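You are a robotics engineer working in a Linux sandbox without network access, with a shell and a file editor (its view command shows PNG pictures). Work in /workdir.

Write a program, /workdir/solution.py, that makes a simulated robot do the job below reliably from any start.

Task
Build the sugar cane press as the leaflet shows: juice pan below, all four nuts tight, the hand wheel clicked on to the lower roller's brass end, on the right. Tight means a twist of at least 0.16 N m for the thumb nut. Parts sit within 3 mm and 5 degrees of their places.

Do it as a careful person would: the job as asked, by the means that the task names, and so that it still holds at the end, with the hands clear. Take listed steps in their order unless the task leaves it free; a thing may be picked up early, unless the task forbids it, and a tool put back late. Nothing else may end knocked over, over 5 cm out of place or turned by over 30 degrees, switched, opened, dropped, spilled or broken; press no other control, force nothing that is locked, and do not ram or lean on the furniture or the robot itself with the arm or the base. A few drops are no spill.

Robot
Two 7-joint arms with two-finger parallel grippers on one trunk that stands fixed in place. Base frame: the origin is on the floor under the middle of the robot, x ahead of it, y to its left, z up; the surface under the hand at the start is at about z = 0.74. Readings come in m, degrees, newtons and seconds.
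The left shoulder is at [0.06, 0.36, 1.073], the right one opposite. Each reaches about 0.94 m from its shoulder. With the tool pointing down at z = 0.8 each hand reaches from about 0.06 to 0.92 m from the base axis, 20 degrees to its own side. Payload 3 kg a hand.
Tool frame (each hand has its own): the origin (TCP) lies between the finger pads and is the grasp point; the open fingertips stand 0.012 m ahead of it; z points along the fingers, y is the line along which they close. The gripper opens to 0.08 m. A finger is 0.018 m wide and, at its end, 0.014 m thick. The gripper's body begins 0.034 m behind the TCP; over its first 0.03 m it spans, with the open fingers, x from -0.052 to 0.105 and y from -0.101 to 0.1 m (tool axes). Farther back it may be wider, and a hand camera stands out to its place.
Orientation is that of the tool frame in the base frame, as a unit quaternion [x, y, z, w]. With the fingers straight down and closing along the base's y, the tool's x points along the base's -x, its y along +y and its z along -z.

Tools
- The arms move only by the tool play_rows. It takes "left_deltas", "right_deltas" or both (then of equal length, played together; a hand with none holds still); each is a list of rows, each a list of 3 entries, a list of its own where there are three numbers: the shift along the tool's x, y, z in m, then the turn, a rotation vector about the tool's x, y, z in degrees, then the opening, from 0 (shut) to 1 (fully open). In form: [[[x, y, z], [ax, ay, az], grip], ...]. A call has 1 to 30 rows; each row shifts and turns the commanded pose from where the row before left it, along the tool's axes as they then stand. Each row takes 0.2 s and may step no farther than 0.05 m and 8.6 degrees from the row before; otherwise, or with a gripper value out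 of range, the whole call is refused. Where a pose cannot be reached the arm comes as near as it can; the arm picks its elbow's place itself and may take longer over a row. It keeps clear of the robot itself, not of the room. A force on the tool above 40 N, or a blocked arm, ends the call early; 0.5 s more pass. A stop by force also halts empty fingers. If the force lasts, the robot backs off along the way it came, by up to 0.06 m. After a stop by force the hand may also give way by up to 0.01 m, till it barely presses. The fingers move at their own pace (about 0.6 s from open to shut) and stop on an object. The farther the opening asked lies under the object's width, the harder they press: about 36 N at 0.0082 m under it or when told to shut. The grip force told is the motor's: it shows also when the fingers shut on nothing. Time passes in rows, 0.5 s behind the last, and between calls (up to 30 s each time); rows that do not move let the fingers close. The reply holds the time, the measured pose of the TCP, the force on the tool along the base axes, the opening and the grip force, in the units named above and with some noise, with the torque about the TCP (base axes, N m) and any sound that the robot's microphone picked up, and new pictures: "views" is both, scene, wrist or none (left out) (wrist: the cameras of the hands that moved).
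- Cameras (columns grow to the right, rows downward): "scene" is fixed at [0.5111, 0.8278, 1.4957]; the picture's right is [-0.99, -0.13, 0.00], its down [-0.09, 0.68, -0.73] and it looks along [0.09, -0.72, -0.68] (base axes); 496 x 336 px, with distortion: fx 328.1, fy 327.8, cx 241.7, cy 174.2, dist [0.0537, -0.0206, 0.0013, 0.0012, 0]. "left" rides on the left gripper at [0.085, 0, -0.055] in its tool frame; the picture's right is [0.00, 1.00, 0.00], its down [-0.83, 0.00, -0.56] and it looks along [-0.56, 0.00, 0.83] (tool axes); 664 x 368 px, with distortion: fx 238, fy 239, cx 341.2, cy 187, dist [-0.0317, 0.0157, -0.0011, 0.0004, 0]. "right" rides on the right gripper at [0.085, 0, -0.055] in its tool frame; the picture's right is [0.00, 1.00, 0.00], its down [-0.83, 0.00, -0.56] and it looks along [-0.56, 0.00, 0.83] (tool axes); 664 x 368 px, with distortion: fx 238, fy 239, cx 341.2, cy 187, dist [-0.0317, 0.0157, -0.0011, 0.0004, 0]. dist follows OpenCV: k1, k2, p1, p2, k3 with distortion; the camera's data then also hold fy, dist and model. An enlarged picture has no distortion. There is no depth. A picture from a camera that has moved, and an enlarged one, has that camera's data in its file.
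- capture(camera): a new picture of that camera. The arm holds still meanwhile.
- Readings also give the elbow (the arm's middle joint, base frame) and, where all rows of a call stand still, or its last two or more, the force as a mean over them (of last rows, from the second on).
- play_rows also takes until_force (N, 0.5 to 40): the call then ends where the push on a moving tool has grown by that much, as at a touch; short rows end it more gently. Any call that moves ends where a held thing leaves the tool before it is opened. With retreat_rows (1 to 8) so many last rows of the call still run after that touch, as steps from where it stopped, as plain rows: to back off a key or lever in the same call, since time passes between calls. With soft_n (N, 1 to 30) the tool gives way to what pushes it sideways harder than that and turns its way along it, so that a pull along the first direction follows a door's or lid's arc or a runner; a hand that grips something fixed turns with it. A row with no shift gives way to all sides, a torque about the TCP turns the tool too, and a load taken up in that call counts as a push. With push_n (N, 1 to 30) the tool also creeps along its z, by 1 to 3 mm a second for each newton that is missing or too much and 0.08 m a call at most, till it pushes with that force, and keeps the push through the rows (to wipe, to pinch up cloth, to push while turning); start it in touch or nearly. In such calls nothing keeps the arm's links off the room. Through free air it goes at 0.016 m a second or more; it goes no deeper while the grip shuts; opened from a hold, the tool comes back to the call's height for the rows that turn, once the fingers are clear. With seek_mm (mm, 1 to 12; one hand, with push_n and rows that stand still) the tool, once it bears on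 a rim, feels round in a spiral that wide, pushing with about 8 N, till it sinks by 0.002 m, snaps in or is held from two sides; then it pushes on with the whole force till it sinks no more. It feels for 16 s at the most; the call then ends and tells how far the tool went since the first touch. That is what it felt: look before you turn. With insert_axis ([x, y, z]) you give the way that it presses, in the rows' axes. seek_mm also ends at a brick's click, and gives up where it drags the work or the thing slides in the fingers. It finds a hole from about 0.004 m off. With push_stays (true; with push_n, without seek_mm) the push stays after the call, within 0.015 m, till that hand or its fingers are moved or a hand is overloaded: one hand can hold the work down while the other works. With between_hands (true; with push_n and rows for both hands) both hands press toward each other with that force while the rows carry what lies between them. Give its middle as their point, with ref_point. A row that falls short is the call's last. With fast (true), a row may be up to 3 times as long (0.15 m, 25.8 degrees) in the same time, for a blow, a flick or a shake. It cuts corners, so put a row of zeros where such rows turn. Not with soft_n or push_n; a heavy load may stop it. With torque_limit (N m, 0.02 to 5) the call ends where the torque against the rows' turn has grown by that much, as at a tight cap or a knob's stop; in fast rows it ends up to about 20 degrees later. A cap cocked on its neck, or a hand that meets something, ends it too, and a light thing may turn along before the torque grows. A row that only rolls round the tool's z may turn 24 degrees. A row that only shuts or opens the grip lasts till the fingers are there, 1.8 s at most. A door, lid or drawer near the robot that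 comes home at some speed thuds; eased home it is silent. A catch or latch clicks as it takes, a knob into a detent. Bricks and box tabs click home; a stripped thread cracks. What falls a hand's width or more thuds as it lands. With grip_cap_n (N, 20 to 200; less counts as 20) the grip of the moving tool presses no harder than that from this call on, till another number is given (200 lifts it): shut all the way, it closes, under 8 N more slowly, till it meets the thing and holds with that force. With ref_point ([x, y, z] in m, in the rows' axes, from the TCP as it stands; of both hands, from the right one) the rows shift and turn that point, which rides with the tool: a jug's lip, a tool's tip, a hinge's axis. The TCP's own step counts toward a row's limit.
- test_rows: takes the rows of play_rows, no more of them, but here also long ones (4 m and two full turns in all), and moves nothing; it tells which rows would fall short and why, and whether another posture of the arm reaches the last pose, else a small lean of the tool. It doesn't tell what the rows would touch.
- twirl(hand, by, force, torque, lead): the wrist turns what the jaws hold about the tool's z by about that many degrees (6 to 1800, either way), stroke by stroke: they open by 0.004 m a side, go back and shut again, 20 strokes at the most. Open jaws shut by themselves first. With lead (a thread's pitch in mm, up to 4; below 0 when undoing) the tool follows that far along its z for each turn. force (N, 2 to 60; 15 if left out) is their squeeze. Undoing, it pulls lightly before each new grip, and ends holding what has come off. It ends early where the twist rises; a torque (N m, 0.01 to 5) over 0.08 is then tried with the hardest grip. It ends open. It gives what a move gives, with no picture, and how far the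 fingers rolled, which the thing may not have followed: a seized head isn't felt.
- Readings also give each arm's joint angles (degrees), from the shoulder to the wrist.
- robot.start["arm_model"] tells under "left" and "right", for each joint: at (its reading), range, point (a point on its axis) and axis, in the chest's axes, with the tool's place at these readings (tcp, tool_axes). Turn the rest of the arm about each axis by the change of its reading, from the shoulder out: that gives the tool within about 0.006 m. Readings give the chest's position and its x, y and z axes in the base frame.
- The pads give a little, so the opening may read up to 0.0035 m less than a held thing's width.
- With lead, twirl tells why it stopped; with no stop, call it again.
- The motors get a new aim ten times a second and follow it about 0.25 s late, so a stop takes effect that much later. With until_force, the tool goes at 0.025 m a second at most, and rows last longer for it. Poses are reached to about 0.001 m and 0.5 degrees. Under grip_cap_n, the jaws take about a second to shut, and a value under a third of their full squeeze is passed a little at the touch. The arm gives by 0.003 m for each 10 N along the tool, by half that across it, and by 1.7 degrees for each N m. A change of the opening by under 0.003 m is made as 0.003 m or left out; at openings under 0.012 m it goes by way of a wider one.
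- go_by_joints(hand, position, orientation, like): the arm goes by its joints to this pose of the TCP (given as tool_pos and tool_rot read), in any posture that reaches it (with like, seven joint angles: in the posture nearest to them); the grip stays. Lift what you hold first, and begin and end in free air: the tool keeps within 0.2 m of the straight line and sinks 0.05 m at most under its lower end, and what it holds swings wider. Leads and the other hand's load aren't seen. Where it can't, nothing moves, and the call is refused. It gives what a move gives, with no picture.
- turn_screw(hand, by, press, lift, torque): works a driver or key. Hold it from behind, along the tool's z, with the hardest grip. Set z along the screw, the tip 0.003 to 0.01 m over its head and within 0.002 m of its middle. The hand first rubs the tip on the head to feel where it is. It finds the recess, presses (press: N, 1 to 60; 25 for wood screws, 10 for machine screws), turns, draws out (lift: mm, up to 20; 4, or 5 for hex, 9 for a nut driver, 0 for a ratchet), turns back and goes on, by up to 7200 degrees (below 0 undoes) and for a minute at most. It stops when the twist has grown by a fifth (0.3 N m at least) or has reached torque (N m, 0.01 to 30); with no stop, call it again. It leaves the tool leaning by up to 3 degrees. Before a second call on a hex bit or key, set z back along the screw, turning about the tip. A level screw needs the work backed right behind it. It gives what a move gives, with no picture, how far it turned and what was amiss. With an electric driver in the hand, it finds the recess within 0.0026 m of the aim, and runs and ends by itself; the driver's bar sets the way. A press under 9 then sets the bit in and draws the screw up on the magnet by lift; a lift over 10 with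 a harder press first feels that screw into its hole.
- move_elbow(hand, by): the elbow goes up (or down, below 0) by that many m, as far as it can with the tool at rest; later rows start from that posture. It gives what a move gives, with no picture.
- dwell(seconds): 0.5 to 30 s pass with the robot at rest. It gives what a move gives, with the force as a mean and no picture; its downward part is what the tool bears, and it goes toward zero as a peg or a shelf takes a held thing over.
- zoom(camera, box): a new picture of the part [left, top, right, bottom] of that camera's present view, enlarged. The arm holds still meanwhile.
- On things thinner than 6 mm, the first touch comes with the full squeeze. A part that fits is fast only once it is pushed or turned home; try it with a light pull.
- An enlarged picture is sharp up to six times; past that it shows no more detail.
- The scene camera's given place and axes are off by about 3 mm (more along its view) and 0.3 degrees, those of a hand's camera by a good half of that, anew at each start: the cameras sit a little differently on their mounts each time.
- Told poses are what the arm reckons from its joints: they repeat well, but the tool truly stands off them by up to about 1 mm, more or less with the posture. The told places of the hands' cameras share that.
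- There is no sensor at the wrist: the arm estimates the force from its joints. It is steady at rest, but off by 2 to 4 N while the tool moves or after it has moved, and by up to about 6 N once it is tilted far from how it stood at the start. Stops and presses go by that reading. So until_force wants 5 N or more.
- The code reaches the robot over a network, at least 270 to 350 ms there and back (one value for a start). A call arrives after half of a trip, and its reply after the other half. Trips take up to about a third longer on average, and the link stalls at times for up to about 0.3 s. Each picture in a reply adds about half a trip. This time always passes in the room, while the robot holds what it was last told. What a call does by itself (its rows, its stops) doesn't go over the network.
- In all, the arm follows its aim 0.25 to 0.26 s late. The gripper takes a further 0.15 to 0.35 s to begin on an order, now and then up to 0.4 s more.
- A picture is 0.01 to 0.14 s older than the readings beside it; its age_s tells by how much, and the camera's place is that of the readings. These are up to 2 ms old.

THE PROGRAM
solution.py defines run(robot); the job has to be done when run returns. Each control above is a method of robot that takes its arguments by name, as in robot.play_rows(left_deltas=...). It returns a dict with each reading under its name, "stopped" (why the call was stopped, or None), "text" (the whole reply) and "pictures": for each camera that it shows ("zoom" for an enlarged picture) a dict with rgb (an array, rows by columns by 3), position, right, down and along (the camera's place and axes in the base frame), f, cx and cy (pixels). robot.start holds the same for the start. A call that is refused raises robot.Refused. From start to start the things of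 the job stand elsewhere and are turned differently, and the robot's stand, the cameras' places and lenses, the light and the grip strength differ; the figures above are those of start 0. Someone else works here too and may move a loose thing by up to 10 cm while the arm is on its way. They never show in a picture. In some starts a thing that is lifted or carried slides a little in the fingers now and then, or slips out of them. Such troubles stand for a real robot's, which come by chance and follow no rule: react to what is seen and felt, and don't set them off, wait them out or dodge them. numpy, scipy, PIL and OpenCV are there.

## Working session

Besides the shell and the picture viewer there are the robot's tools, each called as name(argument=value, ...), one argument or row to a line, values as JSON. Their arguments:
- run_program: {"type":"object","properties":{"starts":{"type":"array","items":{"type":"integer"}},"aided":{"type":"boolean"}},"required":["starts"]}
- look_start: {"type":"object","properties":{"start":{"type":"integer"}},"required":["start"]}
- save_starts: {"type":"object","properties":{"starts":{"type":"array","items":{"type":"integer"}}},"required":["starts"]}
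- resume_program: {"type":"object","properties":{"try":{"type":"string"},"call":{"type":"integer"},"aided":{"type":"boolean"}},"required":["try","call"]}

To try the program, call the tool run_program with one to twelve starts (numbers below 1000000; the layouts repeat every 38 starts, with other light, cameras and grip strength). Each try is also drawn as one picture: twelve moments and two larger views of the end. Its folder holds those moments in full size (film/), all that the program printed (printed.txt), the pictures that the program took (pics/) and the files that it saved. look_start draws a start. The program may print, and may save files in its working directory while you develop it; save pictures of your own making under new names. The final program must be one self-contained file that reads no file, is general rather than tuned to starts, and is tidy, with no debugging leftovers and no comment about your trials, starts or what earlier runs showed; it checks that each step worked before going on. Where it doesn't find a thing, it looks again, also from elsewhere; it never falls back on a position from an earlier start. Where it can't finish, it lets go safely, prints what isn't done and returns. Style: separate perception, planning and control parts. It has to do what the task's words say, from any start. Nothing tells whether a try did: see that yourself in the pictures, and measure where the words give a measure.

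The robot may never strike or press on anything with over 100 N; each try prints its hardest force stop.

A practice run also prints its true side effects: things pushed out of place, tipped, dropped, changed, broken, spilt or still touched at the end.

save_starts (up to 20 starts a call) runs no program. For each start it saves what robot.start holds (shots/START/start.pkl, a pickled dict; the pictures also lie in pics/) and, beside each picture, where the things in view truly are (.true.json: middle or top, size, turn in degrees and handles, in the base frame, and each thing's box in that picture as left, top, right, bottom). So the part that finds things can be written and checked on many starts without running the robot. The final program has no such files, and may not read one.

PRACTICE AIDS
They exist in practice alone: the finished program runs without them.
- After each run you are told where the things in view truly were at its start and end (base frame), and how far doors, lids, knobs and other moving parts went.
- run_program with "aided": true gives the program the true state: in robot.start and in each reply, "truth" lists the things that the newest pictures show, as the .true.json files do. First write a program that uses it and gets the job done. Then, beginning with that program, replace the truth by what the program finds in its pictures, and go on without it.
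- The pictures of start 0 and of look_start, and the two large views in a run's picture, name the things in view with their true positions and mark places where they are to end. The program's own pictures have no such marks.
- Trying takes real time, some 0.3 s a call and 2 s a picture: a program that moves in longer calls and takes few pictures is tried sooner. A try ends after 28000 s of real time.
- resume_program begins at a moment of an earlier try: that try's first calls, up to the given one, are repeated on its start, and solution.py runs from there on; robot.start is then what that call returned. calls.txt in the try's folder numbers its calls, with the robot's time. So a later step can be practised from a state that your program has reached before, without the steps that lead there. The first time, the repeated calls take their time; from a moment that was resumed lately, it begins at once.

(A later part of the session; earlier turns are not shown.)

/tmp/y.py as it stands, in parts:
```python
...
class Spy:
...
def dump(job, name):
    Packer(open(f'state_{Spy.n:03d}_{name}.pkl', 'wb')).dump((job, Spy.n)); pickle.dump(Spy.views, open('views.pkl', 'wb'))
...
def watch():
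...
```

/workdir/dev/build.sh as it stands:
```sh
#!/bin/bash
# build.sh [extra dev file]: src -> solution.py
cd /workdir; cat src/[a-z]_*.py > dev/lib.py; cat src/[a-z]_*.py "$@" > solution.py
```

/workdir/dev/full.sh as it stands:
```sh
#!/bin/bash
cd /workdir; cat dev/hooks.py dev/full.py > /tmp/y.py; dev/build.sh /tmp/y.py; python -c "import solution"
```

```bash
cd /workdir; cat src/c_perception.py
```

```text
# ============================================================================
# Perception
# ============================================================================

# Colours as (log red/green, log blue/green), reckoned from that of the table.
PALETTE = {"wood": (0.0, 0.0), "grey": (-0.21, 0.38), "green": (-0.72, 0.07), "blue": (-0.58, 0.81),
           "red": (0.72, 0.27), "brass": (0.06, -0.50), "clay": (0.33, 0.03)}


def tones(rgb):
    """Two colour ratios and the brightness of each pixel, all as logarithms."""
    level = np.log(cv2.GaussianBlur(rgb.astype(np.float32), (0, 0), 0.8) + 4)
    return np.dstack([level[..., 0] - level[..., 1], level[..., 2] - level[..., 1], level[..., 1]])


def table_tone(rgb):
    """The tone of the wooden table in a wide picture; it serves as the white balance."""
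    tone = tones(rgb).reshape(-1, 3)
    warmth = tone[:, 0] - tone[:, 1]
    low, high = np.percentile(warmth, [60, 90])
    return np.median(tone[(warmth >= low) & (warmth <= high)], axis=0)


def ramp(values, low, high):
    return np.clip((values - low) / (high - low), 0, 1)


def fill(mask, pixels):
    corners = cv2.convexHull(np.clip(pixels, -2e4, 2e4).astype(np.float32))
    cv2.fillConvexPoly(mask, np.round(corners * 16).astype(np.int32), 1, shift=4)
    return mask


def grown(mask, pixels):
    size = 2 * int(round(pixels)) + 1
    return cv2.dilate(mask, cv2.getStructuringElement(cv2.MORPH_ELLIPSE, (size, size)))


class View:
    """One undistorted picture of a hand's camera, with what hides parts of it."""

    def __init__(self, picture, correction, wood, opening):
        self.focal = picture["f"]
        self.centre = np.array([picture["cx"], picture["cy"]])
        self.told = shift(*picture["position"])
        axes = np.column_stack([picture["right"], picture["down"], picture["along"]])
        self.told[:3, :3] = Rotation.from_matrix(axes).as_matrix()
        self.pose = self.told @ correction
        self.tool = self.told @ inverse(CAMERA)
        self.tone = tones(picture["rgb"]) - np.float32(wood)
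        self.shape = self.tone.shape[:2]
        self.shades = self._shades()
        self.hidden = np.zeros(self.shape, np.uint8)
        for limits in finger_boxes(opening):
            self.hide(carry(self.tool, box(*limits)), 0.001)

    def _shades(self):
        """For each colour, how surely every pixel has it."""
        red, blue, light = (self.tone[..., channel] for channel in range(3))
        near = {name: np.exp(-np.minimum(((red - a) ** 2 + (blue - b) ** 2) / 0.05, 60))
                for name, (a, b) in PALETTE.items()}
        total = sum(near.values())
        shades = {name: value / total for name, value in near.items()}
        weight = cv2.blur(shades["wood"], (121, 121)) + 0.02
        self.light = light - cv2.blur(shades["wood"] * light, (121, 121)) / weight
        plain = shades["grey"] + shades["wood"]
        shades["white"] = np.maximum(shades["grey"] * ramp(self.light, -0.35, -0.1), plain * ramp(self.light, 0.35, 0.55))
        shades["black"] = np.maximum(shades["grey"] * ramp(-self.light, -0.05, 0.15), plain * ramp(-self.light, 0.6, 0.9))
        glare = ramp(self.light, 0.3, 0.5) * ramp(-blue, -0.3, -0.2)
        shades["brass"] = np.maximum(shades["brass"], glare)
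        shades["hole"] = -1.5 * light
        return shades

    def colour(self, shade):
        return np.where(self.hidden, np.float32(UNSEEN), self.shades[shade])

    def project(self, points, pose=None):
        """Pixels and depths of points given in the base frame."""
        local = carry(inverse(self.pose if pose is None else pose), np.atleast_2d(points))
        depth = np.maximum(local[:, 2], 0.005)
        return local[:, :2] / depth[:, None] * self.focal + self.centre, depth

    def on_level(self, pixels, height):
        """Where the rays through these pixels meet a level plane."""
        flat = (np.atleast_2d(pixels) - self.centre) / self.focal
        rays = np.column_stack([flat, np.ones(len(flat))]) @ self.pose[:3, :3].T
        reach = (height - self.pose[2, 3]) / np.minimum(rays[:, 2], -0.05)
        return self.pose[:3, 3] + rays * reach[:, None]

    def scale(self, point):
        """Pixels per metre at a point."""
        return self.focal / self.project(point)[1][0]

    def hide(self, corners, margin):
        pixels, depth = self.project(corners)
        if depth.min() > 0.01:
            self.hidden |= grown(fill(np.zeros(self.shape, np.uint8), pixels), margin * self.focal / depth.mean() + 1)

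    def shows(self, pixels):
        column, row = np.round(np.clip(pixels, -1e4, 1e4)).astype(int).T
        seen = (column > 2) & (column < self.shape[1] - 3) & (row > 2) & (row < self.shape[0] - 3)
        seen[seen] = self.hidden[row[seen], column[seen]] == 0
        return seen

    def read(self, image, pixels):
        grid = np.float32(pixels).reshape(len(pixels), -1, 2)
        values = cv2.remap(image, grid[..., 0], grid[..., 1], cv2.INTER_LINEAR, borderMode=cv2.BORDER_REPLICATE)
        return values.reshape(np.shape(pixels)[:-1])

    def share(self, shade, points):
        """The mean sureness of a colour over those of the points that are in sight."""
        pixels = self.project(points)[0]
        pixels = pixels[self.shows(pixels)]
        return float(self.read(self.shades[shade], pixels).mean()) if len(pixels) else 0.0


# ---- Fitting a known shape to the edges in pictures -------------------------

@dataclass
class Edges:
    """Points on a shape's outline, and where a picture shows an edge beside each."""
    points: np.ndarray    # in the shape's own axes
    pixels: np.ndarray
    normals: np.ndarray
    metres: np.ndarray    # the size of a pixel there
    miss: np.ndarray      # pixels from the outline to the edge; infinite where none is seen
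    shades: np.ndarray


@dataclass
class Fit:
    pose: np.ndarray
    correction: np.ndarray
    agreement: dict       # per colour: the share of the outline that lies on an edge

    @property
    def score(self):
        return float(np.mean(list(self.agreement.values()))) if self.agreement else 0.0


def facing(solids, pose, camera):
    """The solids without those holes that are turned away from the camera."""
    eye = carry(inverse(pose), camera[:3, 3])
    return [(corners, shade) for corners, shade in solids
            if shade != "hole" or angle_between(Z * corners[0, 2], eye - corners[0]) < 70]


def trace(view, camera, solids, pose, reach):
    """Searches the picture across the outline of the solids, up to reach metres each way."""
    solids = facing(solids, pose, camera)
    projected = [view.project(carry(pose, corners), camera) for corners, _ in solids]
    cover = {}
    for (_, shade), (pixels, _) in zip(solids, projected):
        fill(cover.setdefault(shade, np.zeros(view.shape, np.uint8)), pixels)
    pieces = []
    for (corners, shade), (pixels, depth) in zip(solids, projected):
        first = cv2.convexHull(pixels.astype(np.float32), returnPoints=False)[:, 0]
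        second = np.roll(first, -1)
        sides = pixels[second] - pixels[first]
        lengths = np.linalg.norm(sides, axis=1) + 1e-9
        starts = np.concatenate([[0], np.cumsum(lengths)])
        stations = np.arange(1, starts[-1], np.clip(starts[-1] / 60, 1.5, 5))
        side = np.searchsorted(starts, stations, side="right") - 1
        part = (stations - starts[side]) / lengths[side]
        spots = pixels[first[side]] + sides[side] * part[:, None]
        normals = np.column_stack([sides[side, 1], -sides[side, 0]]) / lengths[side, None]
        outside = spots + 2.5 * normals
        keep = view.shows(outside) & view.shows(spots - 2.5 * normals)
        column, row = np.round(outside[keep]).astype(int).T
        keep[keep] = cover[shade][row, column] == 0
        if not keep.any():
            continue
        a, b, part, spots, normals = first[side[keep]], second[side[keep]], part[keep], spots[keep], normals[keep]
        part = part * depth[a] / (part * depth[a] + (1 - part) * depth[b])
        metres = depth.mean() / view.focal
        miss = nearest_edge(view, shade, spots, normals, np.clip(reach / metres, 2.5, 60))
        pieces.append((corners[a] + (corners[b] - corners[a]) * part[:, None],
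                       spots + normals * np.where(np.isfinite(miss), miss, 0)[:, None], normals,
                       np.full(len(spots), metres), miss, np.full(len(spots), shade, "U8")))
    return Edges(*map(np.concatenate, zip(*pieces))) if pieces else None


def nearest_edge(view, shade, spots, normals, reach):
    """How far along each normal the colour falls off most steeply."""
    steps = np.arange(-np.ceil(reach) - 2, np.ceil(reach) + 2.1, 0.5)
    profile = view.read(view.shades[shade], spots[:, None] + normals[:, None] * steps[None, :, None])
    fall, steps = profile[:, :-6] - profile[:, 6:], steps[3:-3]
    best = np.argmax(np.minimum(fall, 0.6 + 0.2 * fall) * np.exp(-0.5 * (steps / reach) ** 2), axis=1)
    peak = fall[np.arange(len(best)), best]
    weight = np.clip(fall - 0.5 * peak[:, None], 0, None) * (np.abs(steps - steps[best, None]) < 3)
    middle = (weight * steps).sum(axis=1) / (weight.sum(axis=1) + 1e-9)
    return np.where(peak > 0.15, middle, np.inf)


def fit(views, solids, pose, freedom, reaches, axes=np.eye(3), camera_freedom=None):
    """Moves a shape till its outline lies on the edges in the views.

    freedom holds how far it may plausibly shift along and turn about the axes;
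    with camera_freedom, the camera's seat on its mount is fitted as well.
    """
    spread = np.concatenate([freedom, np.zeros(6) if camera_freedom is None else camera_freedom])
    free = np.flatnonzero(spread)

    def unpack(values):
        change = np.zeros(12)
        change[free] = values * spread[free]
        result = placed(turn(axes @ change[3:6]) @ pose, pose[:3, 3] + axes @ change[:3])
        return result, shift(*change[6:9]) @ turn(change[9:])

    def traces(values, reach):
        guess, correction = unpack(values)
        found = [(view, trace(view, view.pose @ correction, solids, guess, reach)) for view in views]
        return [(view, edges) for view, edges in found if edges is not None]

    def misses(values, found, reach):
        guess, correction = unpack(values)
        errors = []
        for view, edges in found:
            pixels = view.project(carry(guess, edges.points), view.pose @ correction)[0]
            error = ((pixels - edges.pixels) * edges.normals).sum(axis=1)
            errors.append((error / np.maximum(reach / 3 / edges.metres, 0.5))[np.isfinite(edges.miss)])
        error = np.concatenate(errors)
        return np.concatenate([0.5 * np.sign(error) * np.sqrt(np.log1p(error ** 2)), values])

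    values = np.zeros(len(free))
    for reach in reaches:
        found = traces(values, reach)
        if found:
            values = least_squares(misses, values, args=(found, reach), max_nfev=8).x
    found = [edges for _, edges in traces(values, 0.001)]
    agreement = {}
    if found:
        close = np.concatenate([np.abs(edges.miss) < np.maximum(1.3, 0.0006 / edges.metres) for edges in found])
        shades = np.concatenate([edges.shades for edges in found])
        agreement = {str(shade): float(close[shades == shade].mean()) for shade in np.unique(shades)}
    return Fit(*unpack(values), agreement)


# ---- Searching a picture for parts -------------------------------------------

UNSEEN = 0.3   # how surely a hidden pixel is taken to have any colour
LEAST_OVERLAP = {"green": 0.4, "grey": 0.5, "white": 0.5, "blue": 0.5, "black": 0.5, "brass": 0.4, "red": 0.35}


def silhouette(view, kind, pose, corner=(0, 0), shape=None, shades=None):
    mask = np.zeros(shape or view.shape, np.uint8)
    for corners, shade in kind.solids:
        if shade in (shades or (kind.shade,)):
            fill(mask, view.project(carry(pose, corners))[0] - corner)
    return mask


def stencil(mask, margin):
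    """Weights that sum to one on a silhouette and to minus one on a band round it."""
    band = grown(mask, margin) - mask
    return np.float32(mask / max(mask.sum(), 1) - band / max(band.sum(), 1))


def seeds(view, kind, shade):
    """Places in the picture where enough of the kind's colour lies together."""
    middle = view.on_level(view.centre, TABLE)[0]
    size = max(kind.size * view.scale(middle), 3.0)
    dense = cv2.blur(shade, (int(size) | 1, int(size) | 1))
    if kind is WHEEL:
        dense = cv2.blur(shade, (int(7 * size) | 1, int(7 * size) | 1)) * 5
    extent = kind.length * view.scale(middle)
    places = []
    while len(places) < 14:
        _, peak, _, pixel = cv2.minMaxLoc(dense)
        if peak < 0.45:
            break
        places.append(np.array(pixel, float))
        cv2.circle(dense, pixel, int(max(0.5 * extent, size)), 0, -1)
    return places


def match(view, kind, seed, rest):
    """The best overlap with its colour of the kind's silhouette in a rest near a seed, and that pose."""
    extent, level = kind.length, TABLE + rest[2, 3]
    place = view.on_level(seed, level)[0]
    scale = min(view.scale(place), 300 / extent)
    half, slack = int((0.75 * extent + 0.01) * scale) + 3, int(0.55 * extent * scale) + 2
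    move = np.float32([[1, 0, half + slack - seed[0]], [0, 1, half + slack - seed[1]]])
    patch = cv2.warpAffine(view.colour(kind.shade), move, (2 * (half + slack) + 1,) * 2, borderValue=UNSEEN)
    options = []
    for heading in range(0, 180, 10):
        pose = placed(turn(Z, heading) @ rest, place)
        mask = silhouette(view, kind, pose, seed - half, (2 * half + 1,) * 2)
        _, score, _, spot = cv2.minMaxLoc(cv2.matchTemplate(patch, stencil(mask, max(0.006 * scale, 2)), cv2.TM_CCORR))
        options.append((score, placed(pose, view.on_level(seed + spot - slack, level)[0])))
    return max(options, key=lambda option: option[0])


def overlap(view, kind, pose):
    """How well the kind's silhouette at a pose covers its colour and no more, from -1 to 1."""
    margin = np.clip(0.005 * view.scale(pose[:3, 3]), 2, 15)
    return float((stencil(silhouette(view, kind, pose), margin) * view.colour(kind.shade)).sum())


def in_sight(view, kind, pose):
    return view.shows(view.project(carry(pose, kind.balls[::3, :3]))[0]).mean()


def holes(view, kind, pose):
    """For each hole in sight: how much darker it is than the face round it, and how light that face is."""
    found = []
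    for corners, shade in facing(kind.solids, pose, view.pose):
        middle = corners.mean(axis=0)
        inner, outer = (view.project(carry(pose, middle + (corners - middle) * size))[0] for size in (0.4, 1.6))
        if shade == "hole" and view.shows(inner).all():
            face = np.median(view.read(view.light, outer))
            found.append((face - np.mean(view.read(view.light, inner)), face))
    return np.reshape(found, (-1, 2))


def brass_share(view, kind, pose):
    corners = next(corners for corners, shade in kind.solids if shade == "brass")
    middle = corners.mean(axis=0)
    return view.share("brass", carry(pose, middle + 0.5 * (corners - middle)))


def fit_on_table(views, kind, pose):
    """Fits a part that keeps its rest. A wheel in its holder may lean and roll a little."""
    stands = kind is WHEEL and abs(pose[2, 1]) < 0.5
    spins = kind is not NUT or abs(pose[2, 2]) < 0.9
    axes = turn(Z, bearing_of(pose[:3, 1]))[:3, :3]
    return fit(views, kind.solids, pose, (0.02, 0.02, 0, 2 * stands, 2 * stands, 15 * spins), (0.008, 0.004, 0.0015), axes)


def fit_in_hand(view, kind, pose):
    """The pose of a held part, which may have slid and swung between the pads."""
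    freedom = (0.003, 0.0003, 0.003, 0, 2, 0) if kind is NUT else (0.003, 0.0005, 0.003, 0.5, 4, 0.2)
    pivot, results = placed(view.tool, (view.tool if kind in BEARINGS else pose)[:3, 3]), []
    for angle in (0, -12, 12, -25, 25, -40, 40):
        start = pivot @ turn(Y, angle) @ inverse(pivot) @ pose
        result = fit([view], kind.solids, start, freedom, (0.006, 0.003, 0.0015, 0.001), view.tool[:3, :3])
        results.append((result.agreement.get(kind.shade, 0) - abs(angle) / 200, result.pose))
        if results[-1][0] > 0.55:
            break
    return max(results, key=lambda result: result[0])[1]


def fit_pan(view, seat, frame):
    """The pose of the pan on the frame's plate, where pedestals and studs hide some of it."""
    for corners, _ in FRAME.solids:
        if corners[:, 2].max() > PAN_HEIGHT:
            view.hide(carry(frame, corners), 0.002)
    return fit([view], PAN.solids, seat, (0.004, 0.003, 0, 0, 0, 3), (0.006, 0.003, 0.0015, 0.001)).pose


def confirm(view, kind, pose):
    """Fits a part near a pose on the table and checks its telling marks; gives a Thing or None."""
    pose = fit_on_table([view], kind, pose).pose
    sureness, marks = overlap(view, kind, pose), holes(view, kind, pose)
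    if sureness < LEAST_OVERLAP[kind.shade]:
        return None
    if len(marks):
        contrast, face = marks[:, 0].min(), marks[:, 1].mean()
        if contrast < 0.15 or (abs(pose[2, 2]) > 0.9 and ((kind is BOTTOM and face < 0.15) or (kind is CLAMP and face > 0))):
            return None
    elif kind in (*BEARINGS, NUT):
        sureness /= 2
    steepness = (view.pose[2, 3] - pose[2, 3]) / distance(pose, view.pose)
    return Thing(kind, pose, sureness * in_sight(view, kind, pose) ** 4 * steepness)


def identify(view, kind, pose):
    """Tells from the brass on a rough find which roller it is and which way round a part lies."""
    if kind in ROLLERS or kind is WHEEL:
        marked = WHEEL if kind is WHEEL else DRIVE_ROLLER
        pose = fit_on_table([view], WHEEL if kind is WHEEL else PLAIN_ROLLER, pose).pose
        ends = pose, placed(turn(Z, 180) @ pose, pose[:3, 3])
        pose = max(ends, key=lambda option: brass_share(view, marked, option))
        if brass_share(view, marked, pose) > 0.3:
            kind = marked
        elif kind is WHEEL:
            pose = max(ends, key=lambda option: option[:3, 1] @ (view.pose - option)[:3, 3])
        elif view.shows(view.project(carry(pose, [(0, side * 0.095, 0) for side in SIDES]))[0]).all():
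            kind = PLAIN_ROLLER
        else:
            return None
    return confirm(view, kind, pose)


def is_present(view, kind, pose):
    """Whether a part's colour fills its outline, as far as that is in sight."""
    mask = silhouette(view, kind, pose) > view.hidden
    return not mask.any() or view.shades[kind.shade][mask].mean() > 0.45


def is_gone(view, thing):
    """Whether the view shows bare table where the thing was."""
    if in_sight(view, thing.kind, thing.pose) < 0.9:
        return False
    mask = silhouette(view, thing.kind, thing.pose) > 0
    return view.shades["wood"][mask].mean() > 0.75 and view.shades[thing.kind.shade][mask].mean() < 0.2


def table_mask(view):
    wood = np.uint8(view.shades["wood"] > 0.6)
    wood = cv2.morphologyEx(wood, cv2.MORPH_OPEN, np.ones((9, 9), np.uint8))
    rows, columns = np.nonzero(wood)
    if len(rows) < 100:
        return np.ones(view.shape, np.uint8)
    return grown(fill(np.zeros(view.shape, np.uint8), np.column_stack([columns, rows])), 6)


def rough_finds(view, kind, ground, rests):
    """Poses, the likeliest first, at which the picture may show a part of this kind on that ground."""
    options = [max((match(view, kind, seed, rest) for rest in rests), key=lambda option: option[0])
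               for seed in seeds(view, kind, view.colour(kind.shade) * ground)]
    return [pose for score, pose in sorted(options, key=lambda option: -option[0]) if score > 0.8 * LEAST_OVERLAP[kind.shade]]


def search(view, kinds):
    """All parts of these kinds that the view shows in their usual rests."""
    finds = []
    ground = table_mask(view) * (1 - view.hidden)
    for kind in kinds:
        if kind is PLAIN_ROLLER and DRIVE_ROLLER in kinds:
            continue
        for pose in rough_finds(view, kind, ground, kind.rests[:1]):
            pixel = view.project(pose[:3, 3])[0]
            thing = view.shows(pixel)[0] and ground[int(pixel[0, 1]), int(pixel[0, 0])] and identify(view, kind, pose)
            if thing:
                finds.append(thing)
                covered = silhouette(view, thing.kind, thing.pose, shades=(kind.shade, "brass"))
                ground = ground * (1 - grown(covered, 4 if kind is WHEEL else 2))
    return finds


def evidence(view, kind, pose):
    """How much of a picture a pose explains: its colour under the silhouette, its holes and its brass."""
    area = (silhouette(view, kind, pose) * (2 * view.colour(kind.shade) - 1)).sum() / view.scale(pose[:3, 3]) ** 2
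    marks = np.clip(holes(view, kind, pose)[:, 0], -0.2, 0.4).sum()
    if kind in (DRIVE_ROLLER, WHEEL):
        marks += brass_share(view, kind, pose)
    return area / (kind.size * kind.length) + 0.5 * marks


def recognise(views, kind, point):
    """Finds from close views how a part lies near a point: in one of its rests, or leaning. Gives a Thing or None."""
    options, first = [], views[0]
    leans = resting(kind.solids, *(turn(X, angle) for angle in (30, -30, 55, -55))) if kind is WHEEL else []
    for index, rest in enumerate(kind.rests + leans):
        pose = match(first, kind, first.project(point)[0][0], rest)[1]
        for end in (0, 180):
            start = placed(turn(Z, end) @ pose, pose[:3, 3])
            if index < len(kind.rests):
                options.append((fit_on_table(views, kind, start), 0))
            if len(views) > 1:
                options.append((fit(views, kind.solids, start, (0.02,) * 3 + (15,) * 3, (0.016, 0.008, 0.004, 0.0015)), 0.3))
    pose = max(options, key=lambda option: np.mean([evidence(view, kind, option[0].pose) for view in views])
               + option[0].score - option[1])[0].pose
    return max(filter(None, (identify(view, kind, pose) for view in views)), key=lambda thing: thing.sureness, default=None)


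def leaflet_foot(view, frame):
    """Points on the line where the leaflet stands on the table behind the frame."""
    paper = np.uint8((view.shades["grey"] > 0.6) & (view.light > -0.1) & (view.hidden == 0))
    size = int(0.008 * view.scale(frame[:3, 3])) | 1
    paper = cv2.morphologyEx(paper, cv2.MORPH_OPEN, np.ones((size, size), np.uint8))
    count, labels = cv2.connectedComponents(paper)
    best = np.zeros((0, 3))
    for label in range(1, count):
        rows, columns = np.nonzero(labels == label)
        points = view.on_level(np.column_stack([columns, rows]), TABLE)
        near, ahead = points[:, 0].min(), frame[0, 3]
        foot = points[points[:, 0] < near + 0.045]
        if (ahead + 0.12 < near < ahead + 0.32 and len(rows) > len(best) and np.ptp(foot[:, 1]) > 0.17
                and abs(np.median(foot[:, 1]) - frame[1, 3]) < 0.3):
            best = foot
    return best


def locate_leaflet(views, frame):
    """The leaflet's pose, or None where no view shows it."""
    feet = np.vstack([leaflet_foot(view, frame) for view in views])
    if len(feet) == 0:
        return None
    left, right = np.percentile(feet[:, 1], [99.8, 0.2])
    options = [fit(views, LEAFLET.solids, shift(np.percentile(feet[:, 0], 15), middle, TABLE),
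                   (0.03, 0.05, 0, 0, 0, 5), (0.03, 0.015, 0.006, 0.003))
               for middle in (left - LEAFLET_WIDTH / 2, right + LEAFLET_WIDTH / 2)]
    return max(options, key=lambda option: option.score).pose


# ---- The table itself ----------------------------------------------------------

GROUND_STEP = 0.015


def read_ground(views, frame, known):
    """Points of the table top, and balls round whatever stands on it besides the known groups of balls."""
    xs, ys = np.arange(-0.40, 0.30, GROUND_STEP), np.arange(-0.80, 0.80, GROUND_STEP)
    points = frame[:3, 3] * (1, 1, 0) + np.array([(x, y, TABLE) for x in xs for y in ys])
    seen, bare = np.zeros((2, len(points)), bool)
    for view in views:
        pixels = view.project(points)[0]
        wood = view.read(view.shades["wood"], pixels) > 0.5
        covered = np.zeros(view.shape, np.uint8)
        for balls in known:
            fill(covered, view.project(balls[:, :3])[0])
        shown = view.shows(pixels)
        bare |= shown & wood
        seen |= shown & (view.read(grown(covered, 5), pixels) == 0)
    grid = bare.reshape(len(xs), len(ys))
    on_table = np.maximum.accumulate(grid, axis=0)
    strange = np.uint8(seen.reshape(grid.shape) & ~grid & on_table)
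    strange = cv2.morphologyEx(strange, cv2.MORPH_OPEN, np.ones((3, 3), np.uint8)).ravel() > 0
    layers = [np.column_stack([points[strange] + Z * height, np.full(strange.sum(), 0.012)]) for height in (0.02, 0.05, 0.08)]
    return points[(on_table & np.maximum.accumulate(grid[::-1], axis=0)[::-1]).ravel() & ~strange], np.vstack(layers)
```

```bash
cd /workdir; cat > dev/full.py <<'E'
_run = run
ATTEMPTS = 14
def run(robot):
    watch()
    try: _run(Spy(robot))
    finally: pickle.dump(Spy.views, open('views.pkl', 'wb'))
E
dev/full.sh; sleep 240; cat /tmp/plan_all.txt /tmp/p0.txt /tmp/p1.txt 2>/dev/null | sort -n | uniq | cut -c1-160 | tail -26
```

```text
 4 .[bot>l0]bor5 [bot>l0]bol5 .....[cla~l2/0]cll5 ..... 25
 5 .[bot>l0]bol5 [bot~l1/0][bot>r0]bol5 ........... 53
 6 ..[bot>l0]bor5 ........... 17
 7 ..[bot>l0]bor5 ........... 11
 8 ........[cla~l4/0]cll4 ..... 40
 9 ..[bot~l1/0][bot>l0]bol5 ........... 29
10 [jui>r0]jul2 .bol6 ......thl6 ...[han~r0/22]har5  26
11 ..[bot~l2/0][bot>l0]bor4 ........... 27
12 ..[bot>l0]bor4 ..[spa~l2/0]spl4 ........ 28
13 ..bor6 .....[cla~r5/0]clr4 ..... 32
14 .bol6 [bot>l0]bol6 ........... 12
15 ..[bot~r1/0][bot>r0]bol5 ........... 72
16 .bol6 [bot~l2/0][bot>l0]bor5 ........... 76
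17 ........[cla~r3/0]clr3 ..... 31
18 .[bot>l0]bol5 ............ 14
19 ..bol6 ........... 8
20 .[bot>l0]bol5 [bot~l1/0][bot>l0]bol4 .........[thu~r5/0]thr4 . 60
21 ........[cla>l0]cll2 ...[thu~r1/0]thr4 . 26
23 .[bot>l0]bor4 [bot>l0]bor5 ........... 16
25 .............. 8
27 .............. 8
29 .....[spa>l0]spl2 ........ 12
31 .............. 7
33 [spa>l0]jur2 ............. 19
35 ..bol6 ........... 8
37 .bol6 [bot~l1/0]bol6 .........[thu>l17]thl2 . 44
```

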